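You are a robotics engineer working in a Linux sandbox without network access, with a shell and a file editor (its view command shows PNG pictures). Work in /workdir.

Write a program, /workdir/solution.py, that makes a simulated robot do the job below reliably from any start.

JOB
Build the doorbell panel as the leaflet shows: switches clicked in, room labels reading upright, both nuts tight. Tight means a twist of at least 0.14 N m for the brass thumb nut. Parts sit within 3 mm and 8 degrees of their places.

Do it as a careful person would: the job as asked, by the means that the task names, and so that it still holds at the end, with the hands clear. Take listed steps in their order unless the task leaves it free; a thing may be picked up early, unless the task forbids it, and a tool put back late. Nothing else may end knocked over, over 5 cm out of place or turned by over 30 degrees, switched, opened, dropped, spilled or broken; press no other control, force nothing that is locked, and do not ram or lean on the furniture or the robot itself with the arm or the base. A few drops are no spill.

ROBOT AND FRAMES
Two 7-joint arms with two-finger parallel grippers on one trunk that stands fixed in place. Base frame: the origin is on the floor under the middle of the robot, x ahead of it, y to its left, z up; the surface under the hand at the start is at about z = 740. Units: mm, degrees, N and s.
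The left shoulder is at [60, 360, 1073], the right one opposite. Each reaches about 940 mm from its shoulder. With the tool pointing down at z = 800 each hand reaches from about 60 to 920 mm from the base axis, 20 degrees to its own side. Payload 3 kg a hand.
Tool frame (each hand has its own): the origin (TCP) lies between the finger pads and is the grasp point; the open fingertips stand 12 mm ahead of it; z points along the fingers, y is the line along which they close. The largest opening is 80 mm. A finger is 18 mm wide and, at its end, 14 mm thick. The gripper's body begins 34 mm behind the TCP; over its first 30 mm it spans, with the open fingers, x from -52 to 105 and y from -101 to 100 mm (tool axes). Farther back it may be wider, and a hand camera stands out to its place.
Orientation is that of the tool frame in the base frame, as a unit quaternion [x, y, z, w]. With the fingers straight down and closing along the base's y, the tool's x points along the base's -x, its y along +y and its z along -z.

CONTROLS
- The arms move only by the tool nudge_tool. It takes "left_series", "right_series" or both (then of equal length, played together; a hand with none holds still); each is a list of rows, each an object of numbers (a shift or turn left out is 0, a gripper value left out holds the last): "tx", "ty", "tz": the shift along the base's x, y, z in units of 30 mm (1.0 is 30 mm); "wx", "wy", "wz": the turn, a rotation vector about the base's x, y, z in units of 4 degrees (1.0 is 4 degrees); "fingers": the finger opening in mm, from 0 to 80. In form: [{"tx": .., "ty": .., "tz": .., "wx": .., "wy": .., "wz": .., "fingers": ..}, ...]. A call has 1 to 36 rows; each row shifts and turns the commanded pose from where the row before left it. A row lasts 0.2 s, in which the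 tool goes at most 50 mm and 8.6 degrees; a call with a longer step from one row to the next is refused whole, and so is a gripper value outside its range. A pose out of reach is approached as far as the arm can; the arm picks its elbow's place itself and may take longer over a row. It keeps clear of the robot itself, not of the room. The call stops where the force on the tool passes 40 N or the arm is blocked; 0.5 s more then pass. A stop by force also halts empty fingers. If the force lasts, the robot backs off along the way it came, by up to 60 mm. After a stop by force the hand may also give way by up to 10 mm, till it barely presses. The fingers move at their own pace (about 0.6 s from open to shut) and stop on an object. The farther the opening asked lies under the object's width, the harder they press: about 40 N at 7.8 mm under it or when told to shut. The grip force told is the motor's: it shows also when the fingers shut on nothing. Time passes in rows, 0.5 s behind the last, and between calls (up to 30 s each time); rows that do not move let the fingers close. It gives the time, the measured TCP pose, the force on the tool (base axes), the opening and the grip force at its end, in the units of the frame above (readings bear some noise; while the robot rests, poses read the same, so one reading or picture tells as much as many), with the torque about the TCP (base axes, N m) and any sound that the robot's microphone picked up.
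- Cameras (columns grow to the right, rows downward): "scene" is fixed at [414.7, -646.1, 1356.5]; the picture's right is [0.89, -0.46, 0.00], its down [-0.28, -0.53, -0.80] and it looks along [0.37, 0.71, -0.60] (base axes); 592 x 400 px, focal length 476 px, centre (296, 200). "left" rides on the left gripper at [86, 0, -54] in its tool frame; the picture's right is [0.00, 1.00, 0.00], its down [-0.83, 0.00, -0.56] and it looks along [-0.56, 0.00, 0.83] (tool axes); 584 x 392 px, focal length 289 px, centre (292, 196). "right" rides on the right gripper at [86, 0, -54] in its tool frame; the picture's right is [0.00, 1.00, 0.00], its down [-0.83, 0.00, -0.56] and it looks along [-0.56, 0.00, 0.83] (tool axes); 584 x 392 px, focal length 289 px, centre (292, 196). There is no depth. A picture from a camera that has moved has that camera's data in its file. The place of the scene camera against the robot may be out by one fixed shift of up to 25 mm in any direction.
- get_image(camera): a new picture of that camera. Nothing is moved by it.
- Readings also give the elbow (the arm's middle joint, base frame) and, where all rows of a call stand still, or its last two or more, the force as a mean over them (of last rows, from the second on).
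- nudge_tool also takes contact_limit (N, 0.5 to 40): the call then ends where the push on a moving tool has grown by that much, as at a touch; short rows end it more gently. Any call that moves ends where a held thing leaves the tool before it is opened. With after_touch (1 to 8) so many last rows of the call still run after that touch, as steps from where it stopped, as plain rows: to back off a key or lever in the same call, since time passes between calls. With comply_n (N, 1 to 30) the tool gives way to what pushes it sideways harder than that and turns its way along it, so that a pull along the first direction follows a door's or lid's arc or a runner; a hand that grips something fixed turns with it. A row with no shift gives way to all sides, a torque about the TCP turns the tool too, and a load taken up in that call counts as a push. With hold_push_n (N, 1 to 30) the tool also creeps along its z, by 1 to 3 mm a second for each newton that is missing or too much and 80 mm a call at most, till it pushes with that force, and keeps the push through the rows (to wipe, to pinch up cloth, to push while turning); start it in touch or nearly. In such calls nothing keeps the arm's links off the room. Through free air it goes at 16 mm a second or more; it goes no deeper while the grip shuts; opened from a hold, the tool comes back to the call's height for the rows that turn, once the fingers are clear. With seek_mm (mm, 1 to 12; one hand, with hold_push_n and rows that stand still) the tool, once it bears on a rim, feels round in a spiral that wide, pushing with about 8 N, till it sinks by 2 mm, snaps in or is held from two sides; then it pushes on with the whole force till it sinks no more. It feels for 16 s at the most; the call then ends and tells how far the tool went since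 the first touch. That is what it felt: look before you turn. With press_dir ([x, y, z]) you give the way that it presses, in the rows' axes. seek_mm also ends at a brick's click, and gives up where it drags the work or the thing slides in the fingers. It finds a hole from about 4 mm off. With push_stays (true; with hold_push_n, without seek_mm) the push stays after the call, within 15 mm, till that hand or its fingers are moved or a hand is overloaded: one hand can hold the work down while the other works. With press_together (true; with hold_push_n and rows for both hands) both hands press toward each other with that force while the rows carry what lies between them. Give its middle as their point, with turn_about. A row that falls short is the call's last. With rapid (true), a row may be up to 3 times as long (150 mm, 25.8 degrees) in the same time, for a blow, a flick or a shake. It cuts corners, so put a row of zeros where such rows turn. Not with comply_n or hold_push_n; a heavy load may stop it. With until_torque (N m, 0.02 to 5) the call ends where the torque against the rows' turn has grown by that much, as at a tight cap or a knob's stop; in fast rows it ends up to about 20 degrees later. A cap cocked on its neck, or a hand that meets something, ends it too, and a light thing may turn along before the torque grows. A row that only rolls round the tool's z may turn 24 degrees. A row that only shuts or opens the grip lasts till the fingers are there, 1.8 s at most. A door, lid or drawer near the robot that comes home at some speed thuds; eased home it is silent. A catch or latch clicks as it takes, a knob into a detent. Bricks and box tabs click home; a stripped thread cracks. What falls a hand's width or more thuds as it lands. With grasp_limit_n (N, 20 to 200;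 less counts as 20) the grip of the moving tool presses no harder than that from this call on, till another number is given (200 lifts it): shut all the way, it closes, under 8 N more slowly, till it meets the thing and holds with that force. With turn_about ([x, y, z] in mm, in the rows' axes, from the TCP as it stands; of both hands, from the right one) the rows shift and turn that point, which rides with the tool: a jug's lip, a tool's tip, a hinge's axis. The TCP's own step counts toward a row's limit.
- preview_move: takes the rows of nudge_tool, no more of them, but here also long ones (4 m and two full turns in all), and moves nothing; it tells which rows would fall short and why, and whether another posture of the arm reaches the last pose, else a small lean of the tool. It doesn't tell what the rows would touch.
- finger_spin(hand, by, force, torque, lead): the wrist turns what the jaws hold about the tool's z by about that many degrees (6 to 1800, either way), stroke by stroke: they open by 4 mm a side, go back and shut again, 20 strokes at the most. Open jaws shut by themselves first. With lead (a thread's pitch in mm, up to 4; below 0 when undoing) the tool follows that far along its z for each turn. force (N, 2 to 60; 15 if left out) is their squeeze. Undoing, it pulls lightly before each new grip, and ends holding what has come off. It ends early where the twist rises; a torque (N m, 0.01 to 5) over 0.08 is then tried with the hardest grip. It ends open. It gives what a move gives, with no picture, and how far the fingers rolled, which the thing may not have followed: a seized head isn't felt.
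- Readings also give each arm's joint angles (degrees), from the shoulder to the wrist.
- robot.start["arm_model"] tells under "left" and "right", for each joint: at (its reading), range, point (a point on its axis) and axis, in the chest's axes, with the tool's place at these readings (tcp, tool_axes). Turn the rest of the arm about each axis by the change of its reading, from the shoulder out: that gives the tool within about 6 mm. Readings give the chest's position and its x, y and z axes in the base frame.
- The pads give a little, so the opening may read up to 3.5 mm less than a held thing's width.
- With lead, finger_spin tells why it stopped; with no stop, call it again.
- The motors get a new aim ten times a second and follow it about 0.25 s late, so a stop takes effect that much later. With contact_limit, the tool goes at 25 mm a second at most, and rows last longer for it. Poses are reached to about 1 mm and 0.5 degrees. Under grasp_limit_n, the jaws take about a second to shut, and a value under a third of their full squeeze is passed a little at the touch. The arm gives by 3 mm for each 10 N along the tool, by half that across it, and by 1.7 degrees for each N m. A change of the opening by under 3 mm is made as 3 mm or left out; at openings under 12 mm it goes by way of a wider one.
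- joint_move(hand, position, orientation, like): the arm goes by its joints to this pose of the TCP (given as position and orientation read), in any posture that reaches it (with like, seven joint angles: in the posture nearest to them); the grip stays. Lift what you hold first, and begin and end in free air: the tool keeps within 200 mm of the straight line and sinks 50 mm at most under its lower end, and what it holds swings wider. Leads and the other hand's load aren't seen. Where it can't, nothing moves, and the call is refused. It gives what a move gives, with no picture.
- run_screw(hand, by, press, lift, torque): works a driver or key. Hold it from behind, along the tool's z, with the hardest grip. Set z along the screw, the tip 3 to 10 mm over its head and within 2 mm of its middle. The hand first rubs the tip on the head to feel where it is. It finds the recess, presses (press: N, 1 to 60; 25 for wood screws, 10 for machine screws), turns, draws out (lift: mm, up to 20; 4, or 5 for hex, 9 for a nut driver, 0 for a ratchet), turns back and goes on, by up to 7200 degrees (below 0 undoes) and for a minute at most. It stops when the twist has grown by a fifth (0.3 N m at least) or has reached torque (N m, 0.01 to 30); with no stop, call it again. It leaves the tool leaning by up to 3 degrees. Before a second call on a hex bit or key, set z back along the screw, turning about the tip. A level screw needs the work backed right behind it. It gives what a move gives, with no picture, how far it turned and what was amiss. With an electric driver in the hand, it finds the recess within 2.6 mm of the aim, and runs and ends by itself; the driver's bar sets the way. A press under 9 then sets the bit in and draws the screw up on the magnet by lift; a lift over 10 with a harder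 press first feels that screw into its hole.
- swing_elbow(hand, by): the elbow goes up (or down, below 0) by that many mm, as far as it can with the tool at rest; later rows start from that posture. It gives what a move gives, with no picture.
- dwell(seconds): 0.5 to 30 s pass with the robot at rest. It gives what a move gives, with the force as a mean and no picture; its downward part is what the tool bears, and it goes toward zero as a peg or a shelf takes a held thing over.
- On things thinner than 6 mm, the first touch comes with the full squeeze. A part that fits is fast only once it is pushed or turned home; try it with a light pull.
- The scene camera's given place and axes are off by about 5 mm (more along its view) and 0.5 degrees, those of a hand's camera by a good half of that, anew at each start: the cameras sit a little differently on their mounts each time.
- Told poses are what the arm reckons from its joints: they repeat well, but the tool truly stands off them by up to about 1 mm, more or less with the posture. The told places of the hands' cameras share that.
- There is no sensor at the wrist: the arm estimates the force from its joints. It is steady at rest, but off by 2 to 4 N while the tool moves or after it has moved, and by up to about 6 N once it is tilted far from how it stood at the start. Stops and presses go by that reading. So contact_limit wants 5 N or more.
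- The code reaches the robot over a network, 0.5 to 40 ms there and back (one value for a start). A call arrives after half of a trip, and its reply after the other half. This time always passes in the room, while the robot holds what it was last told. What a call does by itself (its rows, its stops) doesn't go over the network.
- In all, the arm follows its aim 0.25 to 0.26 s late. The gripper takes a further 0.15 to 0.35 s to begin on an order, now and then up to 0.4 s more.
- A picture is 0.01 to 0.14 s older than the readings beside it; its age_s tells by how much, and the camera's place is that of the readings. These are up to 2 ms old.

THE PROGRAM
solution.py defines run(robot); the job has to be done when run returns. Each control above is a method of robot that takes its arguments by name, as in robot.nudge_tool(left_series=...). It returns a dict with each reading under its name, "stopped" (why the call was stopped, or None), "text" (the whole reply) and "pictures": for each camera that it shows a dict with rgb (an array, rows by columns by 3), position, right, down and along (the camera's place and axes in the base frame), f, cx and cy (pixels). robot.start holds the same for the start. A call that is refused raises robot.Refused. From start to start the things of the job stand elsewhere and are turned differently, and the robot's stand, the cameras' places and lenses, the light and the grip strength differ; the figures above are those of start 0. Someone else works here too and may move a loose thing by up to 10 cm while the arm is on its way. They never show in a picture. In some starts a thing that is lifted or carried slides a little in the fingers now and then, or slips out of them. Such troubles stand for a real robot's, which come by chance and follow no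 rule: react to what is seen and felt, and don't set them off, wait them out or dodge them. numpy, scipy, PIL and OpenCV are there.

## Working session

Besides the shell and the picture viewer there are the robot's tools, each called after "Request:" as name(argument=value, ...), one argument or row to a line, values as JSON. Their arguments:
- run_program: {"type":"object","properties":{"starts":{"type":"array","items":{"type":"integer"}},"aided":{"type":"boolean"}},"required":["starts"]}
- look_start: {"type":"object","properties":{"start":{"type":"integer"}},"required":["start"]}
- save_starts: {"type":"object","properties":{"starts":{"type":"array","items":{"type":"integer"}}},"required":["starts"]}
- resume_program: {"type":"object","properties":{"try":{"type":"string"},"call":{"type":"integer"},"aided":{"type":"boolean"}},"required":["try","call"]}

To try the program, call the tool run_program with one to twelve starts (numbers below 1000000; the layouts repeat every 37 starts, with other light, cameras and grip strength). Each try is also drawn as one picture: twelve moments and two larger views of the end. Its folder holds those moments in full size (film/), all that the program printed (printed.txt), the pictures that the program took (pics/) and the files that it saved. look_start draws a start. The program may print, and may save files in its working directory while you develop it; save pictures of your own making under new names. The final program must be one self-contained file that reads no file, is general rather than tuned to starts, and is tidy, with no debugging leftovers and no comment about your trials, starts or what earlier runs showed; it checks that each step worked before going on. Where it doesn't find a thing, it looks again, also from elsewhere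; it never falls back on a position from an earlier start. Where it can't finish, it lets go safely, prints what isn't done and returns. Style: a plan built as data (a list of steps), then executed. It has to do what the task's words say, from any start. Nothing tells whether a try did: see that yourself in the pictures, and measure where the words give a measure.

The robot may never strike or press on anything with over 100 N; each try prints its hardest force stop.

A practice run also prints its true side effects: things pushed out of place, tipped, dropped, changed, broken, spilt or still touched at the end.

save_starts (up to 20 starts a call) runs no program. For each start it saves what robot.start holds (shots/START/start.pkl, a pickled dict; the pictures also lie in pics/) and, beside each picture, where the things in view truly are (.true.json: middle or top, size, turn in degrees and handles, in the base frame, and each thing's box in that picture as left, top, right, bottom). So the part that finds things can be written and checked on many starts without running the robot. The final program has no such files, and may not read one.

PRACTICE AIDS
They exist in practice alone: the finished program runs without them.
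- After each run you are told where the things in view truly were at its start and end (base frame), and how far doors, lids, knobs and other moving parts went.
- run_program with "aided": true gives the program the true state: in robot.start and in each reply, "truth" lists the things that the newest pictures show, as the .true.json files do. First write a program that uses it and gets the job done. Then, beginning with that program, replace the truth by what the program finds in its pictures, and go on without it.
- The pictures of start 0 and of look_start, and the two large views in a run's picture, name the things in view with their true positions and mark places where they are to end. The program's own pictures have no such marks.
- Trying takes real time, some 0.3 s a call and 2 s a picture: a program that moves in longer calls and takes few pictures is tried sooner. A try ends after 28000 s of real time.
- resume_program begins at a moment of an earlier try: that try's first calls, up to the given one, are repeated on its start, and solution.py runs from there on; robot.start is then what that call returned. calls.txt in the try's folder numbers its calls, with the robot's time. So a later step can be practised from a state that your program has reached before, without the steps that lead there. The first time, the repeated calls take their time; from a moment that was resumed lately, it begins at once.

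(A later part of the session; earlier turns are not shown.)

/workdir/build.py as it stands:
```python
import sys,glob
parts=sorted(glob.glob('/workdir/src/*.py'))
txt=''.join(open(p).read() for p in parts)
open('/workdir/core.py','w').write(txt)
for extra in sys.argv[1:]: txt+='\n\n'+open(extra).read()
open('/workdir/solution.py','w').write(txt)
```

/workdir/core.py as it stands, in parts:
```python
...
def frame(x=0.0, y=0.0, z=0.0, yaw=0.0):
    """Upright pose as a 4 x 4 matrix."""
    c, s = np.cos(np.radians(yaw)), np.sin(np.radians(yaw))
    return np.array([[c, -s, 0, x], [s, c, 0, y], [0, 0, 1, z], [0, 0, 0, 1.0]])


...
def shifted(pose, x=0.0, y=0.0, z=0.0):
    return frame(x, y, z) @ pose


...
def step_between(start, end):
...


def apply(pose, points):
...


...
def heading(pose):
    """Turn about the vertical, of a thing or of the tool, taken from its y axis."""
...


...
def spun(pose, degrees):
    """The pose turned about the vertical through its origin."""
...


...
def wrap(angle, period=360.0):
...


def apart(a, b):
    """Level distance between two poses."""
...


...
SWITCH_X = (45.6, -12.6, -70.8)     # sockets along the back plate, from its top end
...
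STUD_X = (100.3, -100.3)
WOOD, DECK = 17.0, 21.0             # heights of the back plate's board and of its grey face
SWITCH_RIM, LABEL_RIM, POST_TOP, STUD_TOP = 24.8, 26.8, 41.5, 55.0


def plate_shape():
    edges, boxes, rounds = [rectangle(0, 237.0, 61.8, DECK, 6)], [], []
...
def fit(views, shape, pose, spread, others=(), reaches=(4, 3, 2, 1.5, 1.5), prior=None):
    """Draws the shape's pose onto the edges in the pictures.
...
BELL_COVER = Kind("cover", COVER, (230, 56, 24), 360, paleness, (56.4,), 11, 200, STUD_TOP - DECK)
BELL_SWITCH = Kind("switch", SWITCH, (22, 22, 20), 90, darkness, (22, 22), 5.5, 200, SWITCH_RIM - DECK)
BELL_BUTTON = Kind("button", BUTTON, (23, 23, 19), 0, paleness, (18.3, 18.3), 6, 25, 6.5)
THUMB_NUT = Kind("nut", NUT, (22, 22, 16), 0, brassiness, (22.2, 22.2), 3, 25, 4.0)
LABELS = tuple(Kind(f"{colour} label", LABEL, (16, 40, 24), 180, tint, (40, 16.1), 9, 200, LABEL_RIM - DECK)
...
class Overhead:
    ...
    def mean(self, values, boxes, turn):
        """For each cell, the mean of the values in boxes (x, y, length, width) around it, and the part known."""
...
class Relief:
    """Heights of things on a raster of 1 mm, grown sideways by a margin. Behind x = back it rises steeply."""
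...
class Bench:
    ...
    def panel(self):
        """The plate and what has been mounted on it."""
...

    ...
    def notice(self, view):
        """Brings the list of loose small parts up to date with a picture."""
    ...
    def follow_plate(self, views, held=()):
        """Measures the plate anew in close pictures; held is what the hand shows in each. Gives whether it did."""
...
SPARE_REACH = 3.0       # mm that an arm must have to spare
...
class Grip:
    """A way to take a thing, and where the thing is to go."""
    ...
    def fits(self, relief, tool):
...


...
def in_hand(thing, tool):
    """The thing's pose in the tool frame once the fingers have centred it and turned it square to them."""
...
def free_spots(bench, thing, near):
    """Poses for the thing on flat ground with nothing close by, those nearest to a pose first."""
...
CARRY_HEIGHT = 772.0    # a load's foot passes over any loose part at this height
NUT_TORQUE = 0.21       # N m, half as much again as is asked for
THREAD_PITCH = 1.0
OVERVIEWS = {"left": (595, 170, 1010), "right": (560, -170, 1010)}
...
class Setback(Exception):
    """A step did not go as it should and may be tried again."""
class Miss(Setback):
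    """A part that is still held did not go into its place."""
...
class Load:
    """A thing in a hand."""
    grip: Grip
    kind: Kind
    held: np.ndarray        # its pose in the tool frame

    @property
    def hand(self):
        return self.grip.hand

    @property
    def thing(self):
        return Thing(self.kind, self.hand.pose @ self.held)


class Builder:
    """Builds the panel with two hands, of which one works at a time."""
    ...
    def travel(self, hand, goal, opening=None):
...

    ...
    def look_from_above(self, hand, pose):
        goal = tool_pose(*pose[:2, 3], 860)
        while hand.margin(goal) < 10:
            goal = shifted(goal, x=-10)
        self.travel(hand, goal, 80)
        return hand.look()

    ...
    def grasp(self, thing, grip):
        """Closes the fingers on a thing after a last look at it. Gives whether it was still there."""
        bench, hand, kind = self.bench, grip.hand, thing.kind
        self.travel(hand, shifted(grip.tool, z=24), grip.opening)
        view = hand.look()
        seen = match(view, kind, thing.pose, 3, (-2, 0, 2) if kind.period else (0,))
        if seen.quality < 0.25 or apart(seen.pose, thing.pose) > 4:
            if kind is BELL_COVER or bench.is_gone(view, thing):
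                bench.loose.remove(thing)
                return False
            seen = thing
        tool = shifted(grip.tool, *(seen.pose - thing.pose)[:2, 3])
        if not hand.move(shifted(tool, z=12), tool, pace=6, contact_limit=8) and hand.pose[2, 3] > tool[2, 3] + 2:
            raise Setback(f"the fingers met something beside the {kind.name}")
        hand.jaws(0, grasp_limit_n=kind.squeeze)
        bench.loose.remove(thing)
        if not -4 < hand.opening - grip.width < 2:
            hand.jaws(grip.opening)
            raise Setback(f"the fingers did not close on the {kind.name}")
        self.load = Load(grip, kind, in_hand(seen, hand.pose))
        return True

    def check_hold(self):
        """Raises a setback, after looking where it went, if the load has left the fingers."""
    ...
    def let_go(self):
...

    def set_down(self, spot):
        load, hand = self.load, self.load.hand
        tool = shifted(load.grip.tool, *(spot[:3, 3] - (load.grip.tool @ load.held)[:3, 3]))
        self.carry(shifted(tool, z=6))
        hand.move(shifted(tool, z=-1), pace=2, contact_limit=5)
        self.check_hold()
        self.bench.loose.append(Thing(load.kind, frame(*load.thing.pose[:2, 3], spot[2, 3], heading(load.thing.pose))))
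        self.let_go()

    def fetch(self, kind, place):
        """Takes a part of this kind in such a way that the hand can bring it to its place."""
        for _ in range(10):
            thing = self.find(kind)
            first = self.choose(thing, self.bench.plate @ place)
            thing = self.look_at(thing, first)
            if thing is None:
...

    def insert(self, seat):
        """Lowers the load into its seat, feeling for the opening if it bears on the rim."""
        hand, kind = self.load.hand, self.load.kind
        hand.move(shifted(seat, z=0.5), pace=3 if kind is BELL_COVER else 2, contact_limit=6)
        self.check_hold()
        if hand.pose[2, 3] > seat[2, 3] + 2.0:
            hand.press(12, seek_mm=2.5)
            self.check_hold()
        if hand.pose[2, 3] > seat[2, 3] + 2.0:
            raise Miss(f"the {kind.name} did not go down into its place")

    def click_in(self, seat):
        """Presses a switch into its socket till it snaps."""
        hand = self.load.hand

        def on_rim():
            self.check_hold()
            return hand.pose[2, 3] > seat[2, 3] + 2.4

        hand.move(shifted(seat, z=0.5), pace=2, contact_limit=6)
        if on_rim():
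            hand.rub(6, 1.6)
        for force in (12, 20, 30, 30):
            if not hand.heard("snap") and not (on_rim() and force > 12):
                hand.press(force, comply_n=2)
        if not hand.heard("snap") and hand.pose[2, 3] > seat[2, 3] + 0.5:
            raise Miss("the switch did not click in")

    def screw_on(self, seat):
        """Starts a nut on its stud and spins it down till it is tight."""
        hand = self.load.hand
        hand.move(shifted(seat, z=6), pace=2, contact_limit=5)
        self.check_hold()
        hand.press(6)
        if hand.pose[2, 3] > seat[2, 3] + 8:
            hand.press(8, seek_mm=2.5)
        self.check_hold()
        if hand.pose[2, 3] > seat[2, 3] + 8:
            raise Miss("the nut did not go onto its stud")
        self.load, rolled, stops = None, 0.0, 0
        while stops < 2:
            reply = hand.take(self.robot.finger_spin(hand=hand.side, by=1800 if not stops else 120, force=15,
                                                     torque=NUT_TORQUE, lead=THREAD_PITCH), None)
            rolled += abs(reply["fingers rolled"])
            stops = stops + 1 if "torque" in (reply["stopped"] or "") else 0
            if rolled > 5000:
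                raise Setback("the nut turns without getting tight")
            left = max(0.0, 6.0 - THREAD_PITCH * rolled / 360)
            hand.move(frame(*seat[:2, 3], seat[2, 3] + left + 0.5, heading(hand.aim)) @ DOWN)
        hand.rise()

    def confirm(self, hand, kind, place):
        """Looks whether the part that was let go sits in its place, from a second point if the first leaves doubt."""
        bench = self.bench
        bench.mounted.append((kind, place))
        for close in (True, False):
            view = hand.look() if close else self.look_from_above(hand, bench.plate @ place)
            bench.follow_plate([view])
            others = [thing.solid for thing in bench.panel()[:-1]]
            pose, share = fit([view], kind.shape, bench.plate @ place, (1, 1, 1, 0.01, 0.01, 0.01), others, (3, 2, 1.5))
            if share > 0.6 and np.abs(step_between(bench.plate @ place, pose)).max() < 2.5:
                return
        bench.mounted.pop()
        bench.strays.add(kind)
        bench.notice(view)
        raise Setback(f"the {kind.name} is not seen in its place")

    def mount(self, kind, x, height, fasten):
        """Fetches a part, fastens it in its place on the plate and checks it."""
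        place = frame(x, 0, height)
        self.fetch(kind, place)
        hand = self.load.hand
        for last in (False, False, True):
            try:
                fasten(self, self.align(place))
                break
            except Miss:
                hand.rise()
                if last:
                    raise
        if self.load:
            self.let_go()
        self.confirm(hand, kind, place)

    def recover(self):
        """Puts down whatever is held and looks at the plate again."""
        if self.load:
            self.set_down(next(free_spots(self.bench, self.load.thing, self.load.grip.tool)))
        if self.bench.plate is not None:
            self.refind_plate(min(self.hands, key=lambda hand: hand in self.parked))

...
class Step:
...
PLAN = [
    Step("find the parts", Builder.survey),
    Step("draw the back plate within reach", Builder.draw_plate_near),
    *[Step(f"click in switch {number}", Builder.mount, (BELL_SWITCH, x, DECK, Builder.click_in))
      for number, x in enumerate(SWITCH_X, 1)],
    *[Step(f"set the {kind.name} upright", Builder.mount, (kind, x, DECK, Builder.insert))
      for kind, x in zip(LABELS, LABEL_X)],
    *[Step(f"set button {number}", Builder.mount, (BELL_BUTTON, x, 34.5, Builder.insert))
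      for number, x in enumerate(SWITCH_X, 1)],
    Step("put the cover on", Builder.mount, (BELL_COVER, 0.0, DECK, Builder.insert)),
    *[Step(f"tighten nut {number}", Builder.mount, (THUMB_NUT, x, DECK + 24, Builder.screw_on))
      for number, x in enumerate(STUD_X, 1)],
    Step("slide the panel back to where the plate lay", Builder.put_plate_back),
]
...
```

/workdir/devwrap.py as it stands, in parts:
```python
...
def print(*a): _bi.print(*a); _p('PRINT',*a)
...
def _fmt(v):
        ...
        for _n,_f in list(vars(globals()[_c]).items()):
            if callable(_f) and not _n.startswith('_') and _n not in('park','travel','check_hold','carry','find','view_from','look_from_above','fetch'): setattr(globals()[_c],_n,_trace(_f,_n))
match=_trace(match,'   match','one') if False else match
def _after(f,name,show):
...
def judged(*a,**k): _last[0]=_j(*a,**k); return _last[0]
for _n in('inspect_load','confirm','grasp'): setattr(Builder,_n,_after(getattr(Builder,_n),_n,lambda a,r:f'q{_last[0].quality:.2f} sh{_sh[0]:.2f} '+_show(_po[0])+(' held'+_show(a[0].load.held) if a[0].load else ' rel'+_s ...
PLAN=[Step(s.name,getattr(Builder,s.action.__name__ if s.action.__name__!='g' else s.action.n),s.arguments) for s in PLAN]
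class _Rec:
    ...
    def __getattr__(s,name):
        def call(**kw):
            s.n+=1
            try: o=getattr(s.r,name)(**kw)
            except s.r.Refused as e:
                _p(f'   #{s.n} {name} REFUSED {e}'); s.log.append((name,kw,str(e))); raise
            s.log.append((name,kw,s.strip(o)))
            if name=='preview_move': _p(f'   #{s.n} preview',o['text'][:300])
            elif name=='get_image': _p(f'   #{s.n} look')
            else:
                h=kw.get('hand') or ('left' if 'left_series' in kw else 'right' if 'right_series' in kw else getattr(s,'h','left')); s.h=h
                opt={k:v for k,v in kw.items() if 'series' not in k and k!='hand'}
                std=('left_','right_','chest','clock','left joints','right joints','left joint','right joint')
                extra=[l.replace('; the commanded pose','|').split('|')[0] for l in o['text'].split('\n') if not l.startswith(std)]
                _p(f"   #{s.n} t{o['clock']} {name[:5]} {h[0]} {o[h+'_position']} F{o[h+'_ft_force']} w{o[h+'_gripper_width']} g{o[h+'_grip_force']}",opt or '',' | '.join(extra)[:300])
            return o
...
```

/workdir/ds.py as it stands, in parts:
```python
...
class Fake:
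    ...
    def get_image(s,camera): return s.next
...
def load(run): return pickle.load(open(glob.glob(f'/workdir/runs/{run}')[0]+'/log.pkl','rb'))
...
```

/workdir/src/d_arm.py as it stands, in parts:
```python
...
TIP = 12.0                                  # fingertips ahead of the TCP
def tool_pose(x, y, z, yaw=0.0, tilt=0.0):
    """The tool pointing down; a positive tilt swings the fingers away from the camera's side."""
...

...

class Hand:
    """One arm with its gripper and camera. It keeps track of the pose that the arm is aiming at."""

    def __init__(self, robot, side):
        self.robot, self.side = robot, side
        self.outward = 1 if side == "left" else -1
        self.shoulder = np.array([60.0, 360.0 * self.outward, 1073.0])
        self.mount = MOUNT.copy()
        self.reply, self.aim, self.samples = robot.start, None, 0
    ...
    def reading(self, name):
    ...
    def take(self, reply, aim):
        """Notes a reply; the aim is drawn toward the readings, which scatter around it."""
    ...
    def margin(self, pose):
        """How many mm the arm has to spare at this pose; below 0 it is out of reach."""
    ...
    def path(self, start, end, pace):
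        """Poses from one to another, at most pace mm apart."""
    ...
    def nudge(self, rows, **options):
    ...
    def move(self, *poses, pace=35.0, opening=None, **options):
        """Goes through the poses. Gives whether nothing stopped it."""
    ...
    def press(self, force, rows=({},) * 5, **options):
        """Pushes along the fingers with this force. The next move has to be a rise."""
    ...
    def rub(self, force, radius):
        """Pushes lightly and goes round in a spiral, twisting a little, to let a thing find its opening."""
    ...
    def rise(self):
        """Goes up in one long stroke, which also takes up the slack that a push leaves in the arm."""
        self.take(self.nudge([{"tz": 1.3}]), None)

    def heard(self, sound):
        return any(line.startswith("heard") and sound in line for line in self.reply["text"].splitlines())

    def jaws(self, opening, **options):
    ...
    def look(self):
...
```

```bash
cd /workdir && rm -rf runs/017_start7/pics/0[3-9][0-9][0-9]* 2>/dev/null; python3 - <<'E'
p='devwrap.py'; s=open(p).read()
s=s.replace("            s.n+=1\n","            s.n+=1\n            if s.n>900: raise RuntimeError('too many calls')\n")
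s=s.replace("""F{o[h+'_ft_force']} w""","""F{o[h+'_ft_force']}{' T'+str(o[h+'_wrist_torque'][2]) if 'until_torque' in kw else ''} w""")
open(p,'w').write(s)
E
cat > exp6.py <<'E'
def run(robot):
    L=Hand(robot,'left'); f=open('trace.txt','w')
    def P(*a): print(*a,file=f,flush=True)
    def st(tag): r=L.reply; P(tag,r['clock'],r['left_position'],round(heading(L.pose),1),'F',r['left_ft_force'],'T',r['left_wrist_torque'],r['left_gripper_width'],r['left_grip_force'],(r['stopped'] or '')[:90],[l for l in r['text'].split('\n') if l.startswith('heard')])
    def truth():
        t=robot.get_image(camera='left').get('truth') or []
        P('   ',[(x['name'][:16],x['centre'],x['yaw']) for x in t if ('nut' in x['name'] and x['centre'][0]<600) or 'plate' in x['name'] or ('button' in x['name'] and x['centre'][0]<600)])
    truth(); L.jaws(31); st('open')
    top=tool_pose(548.0,26.8,802,38)
    L.move(top,pace=15); L.move(top,pace=15); st('top')
    tight=False
    for k in range(40):
        slow=k>=25
        n=12 if slow else 4
        L.take(L.nudge([{'fingers':0}]+[{'wz':-76/4/n}]*n,until_torque=0.1,grasp_limit_n=25),None); st(f'turn{k}')
        if L.reply['stopped']:
            L.take(L.nudge([{}]*3),None); st('  rest'); truth()
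            if abs(L.reply['left_wrist_torque'][2])>0.07: tight=True
        elif k in(0,1,2,10,20,24): truth()
        if tight: break
        L.take(L.nudge([{'fingers':31}]),None)
        step=step_between(L.pose,top)
        L.take(L.nudge([{'wz':step[5]/4/4}]*4),None)
        if k<3 or k%8==0: st('  back')
    L.take(L.nudge([{'fingers':31}]),None); st('open'); truth()
    step=step_between(L.pose,top); L.take(L.nudge([{'wz':step[5]/4/4}]*4),None); st('back')
    L.take(L.nudge([{'fingers':0},{},{}],grasp_limit_n=200),None); st('shut')
    for k in range(14):
        L.take(L.nudge([{'wz':-2/4},{'wz':-2/4},{},{}]),None); st('step')
        if k%2: truth()
        if abs(L.reply['left_wrist_torque'][2])>0.4: break
    L.take(L.nudge([{'fingers':31}]),None); st('open'); truth()
    L.rise()
E
python3 build.py exp6.py; python3 - <<'E'
import pickle
log=pickle.load(open('/workdir/runs/015_start7/log.pkl','rb'))
print(log[5][2]['truth'][0])
E
```

```text
{'name': 'bell back plate', 'centre': [761.0, 35.0, 768.0], 'size': [110.0, 256.0, 55.0], 'yaw': -85.0, 'tilt': 0, 'foot_top_z': [740.0, 795.0]}
```

Request:
resume_program(
  try="017_start7",
  call=238,
  aided=true,
)

```text
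start 7: the program ran to its end; ended at 647 s after 52 calls; force stops 0; side effects: none; picture: runs/018_start7/film.png
truly, at the start (base frame, mm): bell back plate middle [761.0, 35.0, 768.0], turned -85.0 degrees; bell button middle [718.0, 298.0, 753.0], turned 1.0 degrees; red room label middle [746.0, -142.0, 756.0], turned -79.0 degrees; bell button middle [745.0, 220.0, 753.0], turned 90.0 degrees; yellow room label middle [677.0, -156.0, 756.0], turned -79.0 degrees; bell button middle [745.0, 162.0, 753.0], turned 90.0 degrees; blue room label middle [815.0, -129.0, 756.0], turned -79.0 degrees; bell cover middle [762.0, -227.0, 756.0], turned -79.0 degrees; bell switch middle [723.0, 385.0, 750.0], turned 73.0 degrees; bell switch middle [670.0, 220.0, 754.0], turned -90.0 degrees; bell switch middle [670.0, 162.0, 754.0], turned -90.0 degrees; brass thumb nut middle [820.0, 260.0, 752.0], turned 90.0 degrees; brass thumb nut middle [820.0, 180.0, 752.0], turned 90.0 degrees; teal cover tray middle [755.0, -191.0, 746.0], turned -79.0 degrees; teal switch tray middle [745.0, 220.0, 746.0], turned -90.0 degrees
truly, at the end (base frame, mm): bell back plate middle [648.0, 27.0, 767.0], turned -90.0 degrees; bell button middle [578.0, 27.0, 784.0], turned 91.0 degrees; red room label middle [721.0, 27.0, 773.0], turned -90.0 degrees; bell button middle [636.0, 27.0, 784.0], turned 90.0 degrees; yellow room label middle [663.0, 28.0, 773.0], turned -90.0 degrees; bell button middle [694.0, 28.0, 784.0], turned 90.0 degrees; blue room label middle [605.0, 27.0, 773.0], turned -89.0 degrees; bell cover middle [649.0, 27.0, 772.0], turned -90.0 degrees; brass thumb nut middle [548.0, 27.0, 797.0], turned 153.0 degrees; brass thumb nut middle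 [748.0, 28.0, 793.0], turned 79.0 degrees; teal switch tray middle [745.0, 220.0, 746.0], turned -90.0 degrees; teal cover tray middle [755.0, -191.0, 746.0], turned -79.0 degrees
```

```bash
cd /workdir; cut -c1-260 runs/018_start7/trace.txt
```

```text
    [('bell back plate', [648.0, 28.0, 767.0], -90.0), ('bell button', [578.0, 28.0, 784.0], 91.0), ('brass thumb nut', [548.0, 28.0, 798.0], 90.0)]
open 596.3 [548.2, 26.8, 805.1] -0.0 F [0.5, -2.0, 1.0] T [0.29, 0.0, -0.09] 31.3 0.1  []
top 598.8 [548.0, 26.8, 801.9] 37.9 F [0.3, 0.3, 0.0] T [0.16, -0.02, -0.08] 31.3 0.0  []
turn0 601.0 [548.0, 26.5, 801.9] -1.7 F [0.5, -0.9, -0.3] T [0.32, 0.14, 0.06] 21.2 23.6 stopped in row 5 (left hand): the torque grew by the amount asked; the commanded pose is n []
  rest 602.1 [548.0, 26.5, 801.9] -1.7 F [0.4, -2.5, -0.2] T [0.34, 0.14, 0.04] 21.2 22.7  []
    [('bell back plate', [648.0, 28.0, 767.0], -90.0), ('bell button', [578.0, 27.0, 784.0], 91.0), ('brass thumb nut', [548.0, 27.0, 798.0], 50.0)]
  back 604.4 [548.0, 26.5, 801.9] 38.3 F [-0.1, 0.6, -0.6] T [0.14, -0.05, -0.05] 31.3 0.0  []
turn1 606.9 [548.0, 25.9, 801.7] -38.1 F [0.6, -0.4, -0.6] T [0.11, 0.07, -0.1] 20.9 23.0  []
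    [('bell back plate', [648.0, 27.0, 767.0], -90.0), ('bell button', [578.0, 27.0, 784.0], 91.0), ('brass thumb nut', [548.0, 27.0, 798.0], -25.0)]
  back 609.4 [548.5, 26.9, 801.6] 38.6 F [0.7, -0.6, -1.3] T [0.28, 0.16, -0.06] 31.0 0.1  []
turn2 611.4 [548.7, 25.8, 801.7] 0.3 F [1.9, -2.7, 0.0] T [0.07, 0.3, -0.02] 21.6 23.4 stopped in row 5 (left hand): the torque grew by the amount asked; the commanded pose is n []
  rest 612.5 [548.7, 25.8, 801.7] 0.3 F [1.6, -1.3, -0.1] T [0.13, 0.32, -0.05] 21.6 22.2  []
    [('bell back plate', [648.0, 27.0, 767.0], -90.0), ('bell button', [578.0, 27.0, 784.0], 91.0), ('brass thumb nut', [548.0, 26.0, 798.0], -63.0)]
  back 615.0 [548.9, 26.6, 801.5] 38.5 F [1.9, -1.8, -0.8] T [0.12, 0.29, 0.05] 31.7 0.1  []
turn3 617.4 [548.5, 25.7, 801.3] -37.9 F [1.4, -0.7, 0.4] T [-0.21, 0.22, -0.19] 21.2 22.6  []
turn4 621.3 [548.3, 25.9, 801.5] 27.5 F [1.6, 0.0, -2.6] T [-0.18, 0.12, 0.15] 21.6 22.6 stopped in row 3 (left hand): the torque grew by the amount asked; the commanded pose is n []
  rest 622.4 [548.3, 25.9, 801.5] 27.3 F [2.1, 1.7, -2.6] T [-0.18, 0.13, 0.14] 21.6 23.0  []
    [('bell back plate', [648.0, 27.0, 767.0], -90.0), ('bell button', [578.0, 27.0, 784.0], 91.0), ('brass thumb nut', [548.0, 26.0, 797.0], -150.0)]
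open 623.4 [548.3, 25.9, 801.6] 27.3 F [1.8, 2.4, -2.0] T [-0.16, 0.13, 0.12] 31.7 0.1  []
    [('bell back plate', [648.0, 27.0, 767.0], -90.0), ('bell button', [578.0, 27.0, 784.0], 91.0), ('brass thumb nut', [548.0, 26.0, 797.0], -150.0)]
back 624.8 [548.3, 26.0, 801.5] 38.0 F [1.1, -2.3, -0.9] T [0.28, 0.15, 0.01] 31.7 0.0  []
shut 626.1 [548.2, 26.0, 801.5] 38.0 F [1.3, -1.9, -0.1] T [0.26, 0.23, 0.02] 20.9 39.2  []
step 627.4 [548.2, 26.0, 801.5] 33.9 F [2.1, -1.0, -2.8] T [0.06, 0.23, -0.08] 20.9 38.9  []
step 628.8 [548.3, 25.9, 801.5] 30.0 F [1.1, -0.8, -2.1] T [0.16, 0.07, -0.1] 20.9 39.7  []
    [('bell back plate', [648.0, 27.0, 767.0], -90.0), ('bell button', [578.0, 27.0, 784.0], 91.0), ('brass thumb nut', [548.0, 26.0, 797.0], -158.0)]
step 630.1 [548.3, 25.9, 801.5] 25.9 F [1.6, -2.0, -0.7] T [0.2, 0.16, -0.16] 20.9 39.5  []
step 631.5 [548.3, 25.8, 801.5] 22.1 F [1.8, -0.6, 0.9] T [0.1, 0.13, -0.16] 20.9 38.5  []
    [('bell back plate', [648.0, 27.0, 767.0], -90.0), ('bell button', [578.0, 27.0, 784.0], 91.0), ('brass thumb nut', [548.0, 26.0, 797.0], -166.0)]
step 632.8 [548.3, 25.8, 801.5] 17.9 F [2.4, -0.3, -1.6] T [0.0, 0.27, -0.03] 20.9 39.1  []
step 634.1 [548.3, 25.7, 801.5] 14.0 F [-0.5, 0.7, -1.4] T [-0.09, -0.08, -0.04] 20.9 39.2  []
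    [('bell back plate', [648.0, 27.0, 767.0], -90.0), ('bell button', [578.0, 27.0, 784.0], 91.0), ('brass thumb nut', [548.0, 26.0, 797.0], -175.0)]
step 635.5 [548.3, 25.7, 801.5] 10.0 F [2.9, 2.0, -1.6] T [-0.23, 0.31, -0.1] 20.9 39.4  []
step 636.8 [548.3, 25.6, 801.5] 5.7 F [1.8, 0.5, -2.3] T [-0.12, 0.25, -0.11] 20.9 38.8  []
    [('bell back plate', [648.0, 27.0, 767.0], -90.0), ('bell button', [578.0, 27.0, 784.0], 91.0), ('brass thumb nut', [548.0, 26.0, 797.0], 177.0)]
step 638.2 [548.3, 25.6, 801.6] 2.1 F [-0.4, 0.4, 0.2] T [0.06, 0.04, -0.11] 20.9 38.9  []
step 639.5 [548.3, 25.6, 801.6] -1.9 F [1.9, -1.3, -1.6] T [0.23, 0.36, -0.12] 20.9 39.4  []
    [('bell back plate', [648.0, 27.0, 767.0], -90.0), ('bell button', [578.0, 27.0, 784.0], 91.0), ('brass thumb nut', [548.0, 26.0, 797.0], 169.0)]
step 640.9 [548.3, 25.7, 801.8] -6.1 F [2.0, -0.9, 0.1] T [0.24, 0.33, -0.14] 20.9 38.7  []
step 642.2 [548.3, 25.7, 801.8] -10.2 F [2.1, -1.8, -1.2] T [0.25, 0.15, -0.12] 20.9 39.1  []
    [('bell back plate', [648.0, 27.0, 767.0], -90.0), ('bell button', [578.0, 27.0, 784.0], 91.0), ('brass thumb nut', [548.0, 26.0, 797.0], 161.0)]
step 643.6 [548.3, 25.7, 801.8] -14.3 F [2.6, -1.6, -1.4] T [0.13, 0.13, -0.12] 20.9 38.6  []
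step 644.9 [548.2, 25.8, 801.8] -17.9 F [2.7, -1.4, -0.8] T [0.4, 0.27, -0.18] 20.9 38.6  []
    [('bell back plate', [648.0, 27.0, 767.0], -90.0), ('bell button', [578.0, 27.0, 784.0], 91.0), ('brass thumb nut', [548.0, 27.0, 797.0], 153.0)]
open 646.1 [548.2, 25.8, 801.8] -17.9 F [1.4, -1.1, -3.5] T [0.37, 0.13, -0.12] 31.0 0.1  []
    [('bell back plate', [648.0, 27.0, 767.0], -90.0), ('bell button', [578.0, 27.0, 784.0], 91.0), ('brass thumb nut', [548.0, 27.0, 797.0], 153.0)]
```

```bash
cd /workdir && cat > exp6.py <<'E'
def run(robot):
    L=Hand(robot,'left'); f=open('trace.txt','w')
    def P(*a): print(*a,file=f,flush=True)
    def st(tag): r=L.reply; P(tag,r['clock'],r['left_position'],round(heading(L.pose),1),'F',r['left_ft_force'],'T',r['left_wrist_torque'][2],r['left_gripper_width'],r['left_grip_force'],(r['stopped'] or '')[:90],[l for l in r['text'].split('\n') if l.startswith('heard')])
    def truth():
        t=robot.get_image(camera='left').get('truth') or []
        P('   ',[(x['name'][:16],x['centre'],x['yaw']) for x in t if ('nut' in x['name'] and x['centre'][0]<600) or 'plate' in x['name']])
    def tq(n=4):
        v=[]
        for _ in range(n): L.take(L.nudge([{}]),None); v.append(L.reply['left_wrist_torque'][2])
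        return v
    def diff(tag):
        st(tag); a=tq(); L.take(L.nudge([{'fingers':31}]),None); b=tq(); P('   held',a,'open',b,'diff',round(np.mean(a)-np.mean(b),3)); truth()
    L.jaws(31)
    top=tool_pose(548.0,26.8,802,38)
    L.move(top,pace=15)
    turn=[{'fingers':0}]+[{'wz':-19/4}]*4; back=[{'wz':19/4}]*4
    for k in range(9):
        L.take(L.nudge((turn+[{'fingers':31}]+back)*3,grasp_limit_n=20),None); st(f'three{k}')
        if k in(0,4,7,8): truth()
    for k in range(4):
        L.take(L.nudge(turn,grasp_limit_n=20),None); diff('light'); L.take(L.nudge(back),None)
    for g in(26,32,200):
        L.take(L.nudge([{'fingers':0},{}]+[{'wz':-3/4}]*5,grasp_limit_n=g),None); diff(f'grip{g}')
    L.take(L.nudge([{'fingers':0},{}]+[{'wz':-3/4}]*5,grasp_limit_n=g),None); diff(f'grip{g}')
    L.rise()
    P(robot.dwell(seconds=2)['text'])
E
python3 build.py exp6.py
```

```text
(no output)
```

Request:
resume_program(
  try="017_start7",
  call=238,
  aided=true,
)

```text
start 7: the program ran to its end; ended at 774 s after 109 calls; force stops 0; side effects: none; picture: runs/019_start7/film.png
truly, at the start (base frame, mm): bell back plate middle [761.0, 35.0, 768.0], turned -85.0 degrees; bell button middle [718.0, 298.0, 753.0], turned 1.0 degrees; red room label middle [746.0, -142.0, 756.0], turned -79.0 degrees; bell button middle [745.0, 220.0, 753.0], turned 90.0 degrees; yellow room label middle [677.0, -156.0, 756.0], turned -79.0 degrees; bell button middle [745.0, 162.0, 753.0], turned 90.0 degrees; blue room label middle [815.0, -129.0, 756.0], turned -79.0 degrees; bell cover middle [762.0, -227.0, 756.0], turned -79.0 degrees; bell switch middle [723.0, 385.0, 750.0], turned 73.0 degrees; bell switch middle [670.0, 220.0, 754.0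], turned -90.0 degrees; bell switch middle [670.0, 162.0, 754.0], turned -90.0 degrees; brass thumb nut middle [820.0, 260.0, 752.0], turned 90.0 degrees; brass thumb nut middle [820.0, 180.0, 752.0], turned 90.0 degrees; teal cover tray middle [755.0, -191.0, 746.0], turned -79.0 degrees; teal switch tray middle [745.0, 220.0, 746.0], turned -90.0 degrees
truly, at the end (base frame, mm): bell back plate middle [648.0, 28.0, 767.0], turned -90.0 degrees; bell button middle [577.0, 28.0, 784.0], turned 91.0 degrees; red room label middle [720.0, 28.0, 773.0], turned -90.0 degrees; bell button middle [635.0, 28.0, 784.0], turned 89.0 degrees; yellow room label middle [662.0, 28.0, 773.0], turned -90.0 degrees; bell button middle [693.0, 28.0, 784.0], turned 90.0 degrees; blue room label middle [604.0, 28.0, 773.0], turned -90.0 degrees; bell cover middle [648.0, 27.0, 772.0], turned -90.0 degrees; brass thumb nut middle [548.0, 28.0, 792.0], turned 74.0 degrees; brass thumb nut middle [748.0, 28.0, 793.0], turned 79.0 degrees; teal switch tray middle [745.0, 220.0, 746.0], turned -90.0 degrees; teal cover tray middle [755.0, -191.0, 746.0], turned -79.0 degrees
```

```bash
cd /workdir; cut -c1-260 runs/019_start7/trace.txt
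```

```text
three0 608.3 [547.9, 26.2, 801.8] 38.1 F [1.7, 1.7, 1.0] T -0.03 31.0 0.0  []
    [('bell back plate', [648.0, 28.0, 767.0], -90.0), ('brass thumb nut', [548.0, 28.0, 797.0], -139.0)]
three1 618.3 [548.0, 26.4, 802.0] 38.5 F [1.7, -1.2, -1.7] T 0.03 31.7 0.0  []
three2 629.2 [547.6, 27.0, 801.5] 38.4 F [1.7, 0.0, -0.3] T -0.15 31.0 0.0  []
three3 639.8 [547.7, 26.9, 801.9] 38.2 F [1.4, -0.8, -1.8] T -0.12 31.7 0.1  []
three4 649.9 [547.9, 27.0, 801.7] 38.3 F [0.6, 0.7, -1.1] T 0.02 31.0 0.1  []
    [('bell back plate', [648.0, 28.0, 767.0], -90.0), ('brass thumb nut', [548.0, 27.0, 795.0], 36.0)]
three5 660.0 [547.2, 26.8, 802.2] 38.0 F [1.3, 0.4, -0.9] T 0.02 31.7 0.1  []
three6 670.0 [548.4, 26.9, 801.8] 38.3 F [2.4, 0.9, 0.3] T 0.01 31.0 0.2  []
three7 680.3 [547.5, 27.0, 802.0] 38.0 F [1.3, -0.9, -1.8] T -0.04 31.3 0.1  []
    [('bell back plate', [647.0, 28.0, 767.0], -90.0), ('brass thumb nut', [547.0, 28.0, 793.0], 79.0)]
three8 690.9 [547.7, 27.0, 801.7] 38.3 F [0.7, -0.7, -1.2] T -0.07 31.0 0.1  []
    [('bell back plate', [648.0, 27.0, 767.0], -90.0), ('brass thumb nut', [547.0, 27.0, 792.0], -145.0)]
light 693.0 [547.3, 26.2, 801.6] -38.2 F [0.1, -1.3, -1.9] T -0.13 21.2 17.8  []
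   held [-0.12, -0.12, -0.13, -0.13] open [-0.09, -0.1, -0.09, -0.1] diff -0.03
    [('bell back plate', [648.0, 28.0, 767.0], -90.0), ('brass thumb nut', [547.0, 27.0, 792.0], 138.0)]
light 703.6 [547.5, 26.5, 801.3] -38.3 F [1.6, -0.9, -0.1] T -0.07 21.6 19.0  []
   held [-0.14, -0.19, -0.08, 0.0] open [-0.09, -0.09, -0.09, -0.09] diff -0.013
    [('bell back plate', [647.0, 28.0, 767.0], -90.0), ('brass thumb nut', [547.0, 27.0, 792.0], 83.0)]
light 714.1 [547.4, 26.1, 802.0] -38.2 F [1.4, -2.2, -0.6] T -0.2 21.6 17.8  []
   held [-0.03, -0.04, -0.15, -0.04] open [-0.12, -0.13, -0.12, -0.13] diff 0.06
    [('bell back plate', [648.0, 27.0, 767.0], -90.0), ('brass thumb nut', [547.0, 27.0, 792.0], 83.0)]
light 725.0 [547.5, 26.4, 802.0] -38.0 F [2.1, -1.6, -0.7] T -0.06 21.6 16.8  []
   held [-0.15, -0.11, 0.0, -0.03] open [-0.08, -0.08, -0.08, -0.07] diff 0.005
    [('bell back plate', [647.0, 28.0, 767.0], -90.0), ('brass thumb nut', [547.0, 28.0, 792.0], 83.0)]
grip26 735.8 [547.3, 26.9, 801.7] 23.1 F [1.8, 0.7, -0.1] T 0.08 21.2 25.0  []
   held [-0.07, -0.08, -0.16, -0.16] open [-0.09, -0.08, -0.08, -0.09] diff -0.033
    [('bell back plate', [648.0, 28.0, 767.0], -90.0), ('brass thumb nut', [548.0, 27.0, 792.0], 82.0)]
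grip32 745.3 [547.5, 26.9, 801.7] 8.1 F [0.8, 0.2, -0.4] T 0.19 20.9 29.4  []
   held [0.09, 0.07, 0.14, 0.03] open [0.05, 0.05, 0.05, 0.05] diff 0.033
    [('bell back plate', [648.0, 28.0, 767.0], -90.0), ('brass thumb nut', [548.0, 27.0, 792.0], 82.0)]
grip200 754.6 [547.4, 26.7, 801.8] -6.7 F [0.6, 0.0, -0.7] T 0.24 20.9 38.7  []
   held [0.14, 0.05, 0.2, 0.04] open [-0.05, -0.05, -0.06, -0.05] diff 0.16
    [('bell back plate', [648.0, 28.0, 767.0], -90.0), ('brass thumb nut', [548.0, 28.0, 792.0], 74.0)]
grip200 764.0 [547.8, 26.5, 801.9] -22.1 F [1.4, 1.0, -0.6] T 0.25 20.9 39.6  []
   held [0.23, 0.25, 0.06, 0.09] open [0.18, 0.18, 0.18, 0.17] diff -0.02
    [('bell back plate', [648.0, 28.0, 767.0], -90.0), ('brass thumb nut', [548.0, 28.0, 792.0], 74.0)]
clock: 774.0
left_position: [547.8, 26.5, 840.5]
left_orientation: [0.193, 0.981, 0.0, 0.002]
left_ft_force: [1.5, 0.5, -0.2]
left_mean force: [1.5, 0.43, -0.16]
left_wrist_torque: [-0.03, 0.19, -0.15]
left_gripper_width: 31.0
left_grip_force: 0.0
left_joint angles: [30.9, 27.0, 3.4, 118.6, -3.0, 34.2, 14.1]
left_elbow: [243.9, 243.9, 1316.9]
right_position: [481.0, -399.0, 979.8]
right_orientation: [0.001, 1.0, 0.002, 0.001]
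right_ft_force: [-1.5, 0.5, 1.5]
right_mean force: [-1.47, 0.52, 1.49]
right_wrist_torque: [0.02, -0.14, 0.0]
right_gripper_width: 68.8
right_grip_force: 0.1
right_joint angles: [14.8, -14.7, -20.5, 148.7, -6.9, 45.2, 0.0]
right_elbow: [61.9, -389.1, 1398.0]
chest position: [0.2, 0.1, 1072.9]
chest axes: [[1.0, 0.0, 0.0], [0.0, 1.0, 0.0], [0.0, 0.0, 1.0]]
```

```bash
cd /workdir && python3 - <<'E'
p='src/d_arm.py'; s=open(p).read()
s=s.replace('''[{"tz": 1.3}]''','''[{"tz": 1.6}]''')
s=s.replace('''    def heard(self, sound):''','''    def spin(self, sweep, strokes, squeeze):
        """Turns what stands between the open fingers clockwise, in strokes of so many degrees."""
        stroke = [{"fingers": 0.0}] + rolling(-sweep) + [{"fingers": float(self.opening)}] + rolling(sweep)
        reply = self.nudge(stroke * strokes, grasp_limit_n=squeeze)
        self.take(reply, None if reply["stopped"] else self.aim)

    def twist(self, sweep):
        """One clockwise stroke with the hardest grip. Gives the torque that the thing opposed to it.

        The torque reading drifts whenever the arm moves, so it is compared with the one after letting go."""
        opening = self.opening
        self.take(self.nudge([{"fingers": 0.0}, {}] + rolling(-sweep, 6), grasp_limit_n=200), None)
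        held = [self.reading("wrist_torque")[2]]
        held += [self.take(self.nudge([{}]), None)[f"{self.side}_wrist_torque"][2] for _ in range(2)]
        self.jaws(opening)
        return max(held) - self.reading("wrist_torque")[2]

    def heard(self, sound):''')
s=s.replace('''class Hand:''','''def rolling(degrees, pace=20):
    """Rows that roll an upright tool."""
    count = int(np.ceil(abs(degrees) / pace))
    return [{"wz": float(degrees / count / 4)}] * count


class Hand:''')
open(p,'w').write(s)

p='src/g_skills.py'; s=open(p).read()
a=s.index('    def insert(self, seat):'); b=s.index('    def click_in')
s=s[:a]+'''    def insert(self, seat):
        """Lowers the load into its seat, feeling for the opening if it bears on the rim."""
        hand, kind = self.load.hand, self.load.kind

        def is_high():
            self.check_hold()
            return hand.pose[2, 3] > seat[2, 3] + 2.0

        hand.move(shifted(seat, z=0.3), pace=3 if kind is BELL_COVER else 2, contact_limit=6)
        if is_high():
            hand.press(7, comply_n=2)
        if is_high():
            hand.rub(7, 1.8)
        if is_high():
            raise Miss(f"the {kind.name} did not go down into its place")

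'''+s[b:]
a=s.index('    def screw_on(self, seat):'); b=s.index('    def confirm')
s=s[:a]+'''    def free_sweep(self, hand, tool, opening):
        """How far the open fingers can roll either way round a nut without touching the buttons."""
        relief = Relief([thing for thing in self.bench.panel() if thing.kind is not THUMB_NUT], 4)
        grip = Grip(hand, tool, THUMB_NUT.widths[0], opening, 0.0)
        return [way * next((angle - 2 for angle in range(2, 71, 2) if not grip.fits(relief, spun(tool, way * angle))), 70)
                for way in (1, -1)]

    def tighten(self, x):
        """Runs a nut down its stud with a light grip, then twists it with the hardest one till it is tight."""
        bench, opening = self.bench, THUMB_NUT.widths[0] + 9
        tool = tool_pose(*apply(bench.plate, [x, 0, NUT_SEAT + 5 + TIP]), wrap(heading(bench.plate), 180))
        hand = max(self.hands, key=lambda hand: (hand.margin(tool) > SPARE_REACH, hand not in self.parked))
        first, last = self.free_sweep(hand, tool, opening)
        sweep, start = first - last, spun(tool, first)
        if sweep < 30:
            raise Setback("there is no room to turn the nut")
        self.travel(hand, shifted(tool, z=25), opening + 8)
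        if not hand.move(shifted(tool, z=12), tool, pace=6, contact_limit=8) and hand.pose[2, 3] > tool[2, 3] + 2:
            raise Setback("the fingers met something beside the nut")
        hand.jaws(opening)
        strokes = 36 // (2 + 2 * len(rolling(sweep)))
        for _ in range(int(np.ceil(360 * (NUT_START - NUT_SEAT) / THREAD_PITCH / sweep / strokes))):
            hand.move(start, opening=opening)
            hand.spin(sweep, strokes, 20)
        tight = False
        for _ in range(12):
            hand.move(start, opening=opening)
            if hand.twist(min(sweep, 60)) >= NUT_TORQUE:
                tight = True
                break
        hand.move(tool, opening=opening + 6)
        hand.rise()
        bench.mounted = [(kind, frame(x, 0, NUT_SEAT) if kind is THUMB_NUT and place[0, 3] == x else place)
                         for kind, place in bench.mounted]
        if not tight or not self.sits(hand, THUMB_NUT, frame(x, 0, NUT_SEAT)):
            raise Setback("the nut is not tight on the cover")

    def sits(self, hand, kind, place):
        """Looks whether a mounted part is in its place, from a second point if the first leaves doubt."""
        bench = self.bench
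        for close in (True, False):
            view = hand.look() if close else self.look_from_above(hand, bench.plate @ place)
            bench.follow_plate([view])
            due = bench.plate @ place
            others = [thing.solid for thing in bench.panel() if thing.kind is not kind or apart(thing.pose, due) > 1]
            pose, share = fit([view], kind.shape, due, (1, 1, 1, 0.01, 0.01, 0.01), others, (3, 2, 1.5))
            if share > 0.6 and np.abs(step_between(due, pose)).max() < 2.5:
                return True
        return False

'''+s[s.index('    def mount(self'):]
s=s.replace('''        if self.load:
            self.let_go()
        self.confirm(hand, kind, place)
''','''        self.let_go()
        self.bench.mounted.append((kind, place))
        if not self.sits(hand, kind, place):
            self.bench.mounted.pop()
            self.bench.strays.add(kind)
            self.bench.notice(hand.look())
            raise Setback(f"the {kind.name} is not seen in its place")
''')
s=s.replace('''NUT_TORQUE = 0.21       # N m, half as much again as is asked for
''','''NUT_TORQUE = 0.17       # N m, a little more than is asked for
''')
s=s.replace('''        goal = tool_pose(*pose[:2, 3], 860)
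        while hand.margin(goal) < 10:
            goal = shifted(goal, x=-10)
        self.travel(hand, goal, 80)
''','''        goals = [tool_pose(pose[0, 3] - back, pose[1, 3], 860) for back in range(0, 200, 10)]
        self.travel(hand, next((goal for goal in goals if hand.margin(goal) > 10), goals[-1]), 80)
''')
s=s.replace('''            self.set_down(next(free_spots(self.bench, self.load.thing, self.load.grip.tool)))
''','''            self.set_down(next(free_spots(self.bench, self.load.thing, self.load.grip.tool), self.load.origin))
''')
s=s.replace('''    held: np.ndarray        # its pose in the tool frame
''','''    held: np.ndarray        # its pose in the tool frame
    origin: np.ndarray      # where it was taken from
''').replace("Load(grip, kind, in_hand(seen, hand.pose))","Load(grip, kind, in_hand(seen, hand.pose), seen.pose)")
open(p,'w').write(s)

p='src/a_geometry.py'; s=open(p).read()
s=s.replace('''SWITCH_RIM, LABEL_RIM, POST_TOP, STUD_TOP = 24.8, 26.8, 41.5, 55.0
''','''SWITCH_RIM, LABEL_RIM, POST_TOP, STUD_TOP = 24.8, 26.8, 41.5, 55.0
BUTTON_SEAT = 35.5                  # height of a button's foot on its switch
NUT_START, NUT_SEAT = 51.0, 45.0    # heights of a nut's foot where the thread begins, and on the cover
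''')
open(p,'w').write(s)
p='src/c_seeing.py'; s=open(p).read()
s=s.replace("(22.2, 22.2), 3, 25, 4.0)","(22.2, 22.2), 3, 25, STUD_TOP - NUT_START)").replace("6, 25, 6.5)","6, 25, 5.5)")
open(p,'w').write(s)
p='src/h_plan.py'; s=open(p).read()
s=s.replace("(BELL_BUTTON, x, 34.5,","(BELL_BUTTON, x, BUTTON_SEAT,")
s=s.replace('''    *[Step(f"tighten nut {number}", Builder.mount, (THUMB_NUT, x, DECK + 24, Builder.screw_on))
      for number, x in enumerate(STUD_X, 1)],
''','''    *[step for number, x in enumerate(STUD_X, 1) for step in (
        Step(f"set nut {number} on its stud", Builder.mount, (THUMB_NUT, x, NUT_START, Builder.insert)),
        Step(f"tighten nut {number}", Builder.tighten, (x,)))],
''')
open(p,'w').write(s)
p='devwrap.py'; s=open(p).read()
s=s.replace("('inspect_load','confirm','grasp')","('inspect_load','sits','grasp')")
s=s.replace("PLAN=[Step(s.name,getattr(Builder,s.action.__name__ if s.action.__name__!='g' else s.action.n),s.arguments) for s in PLAN]","Hand.twist=_after(Hand.twist,'twist',lambda a,r:round(r,2))\nPLAN=[Step(s.name,getattr(Builder,s.action.__name__),s.arguments) for s in PLAN]")
s=s.replace("'look_from_above','fetch')","'look_from_above','fetch','let_go','inspect_load','sits','choose','look_at')")
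s=s.replace("for _n in('inspect_load','sits','grasp')","Builder.choose=_after(Builder.choose,'choose',lambda a,r:_fmt(a[1])+' '+_fmt(r))\nfor _n in('inspect_load','sits','grasp')")
open(p,'w').write(s)
E
python3 build.py devwrap.py && grep -n "while " src/*.py; python3 - <<'E'
import sys; sys.path.insert(0,'/workdir')
from core import *
class R: 
    start={f'{s}_{k}':v for s in('left','right') for k,v in(('orientation',[0,1,0,0]),('position',[600,0,900]))}
b=Builder(R()); b.bench.plate=frame(650,20,740,3)
b.bench.mounted=[(BELL_BUTTON,frame(x,0,BUTTON_SEAT)) for x in SWITCH_X]+[(BELL_COVER,frame(0,0,DECK))]
for h in b.hands:
  for x in STUD_X: print(h.side,x,b.free_sweep(h,tool_pose(*apply(b.bench.plate,[x,0,62]),3),31.2))
E
```

```text
src/c_seeing.py:129:        while len(found) < count and best.max() > 0.08:
src/g_skills.py:154:        while hand.margin(tool) < SPARE_REACH and lean(tool) < 15:
src/h_plan.py:43:    while undone and failures < ATTEMPTS:
left 100.3 [70, -70]
left -100.3 [40, -40]
right 100.3 [70, -70]
right -100.3 [40, -40]
```

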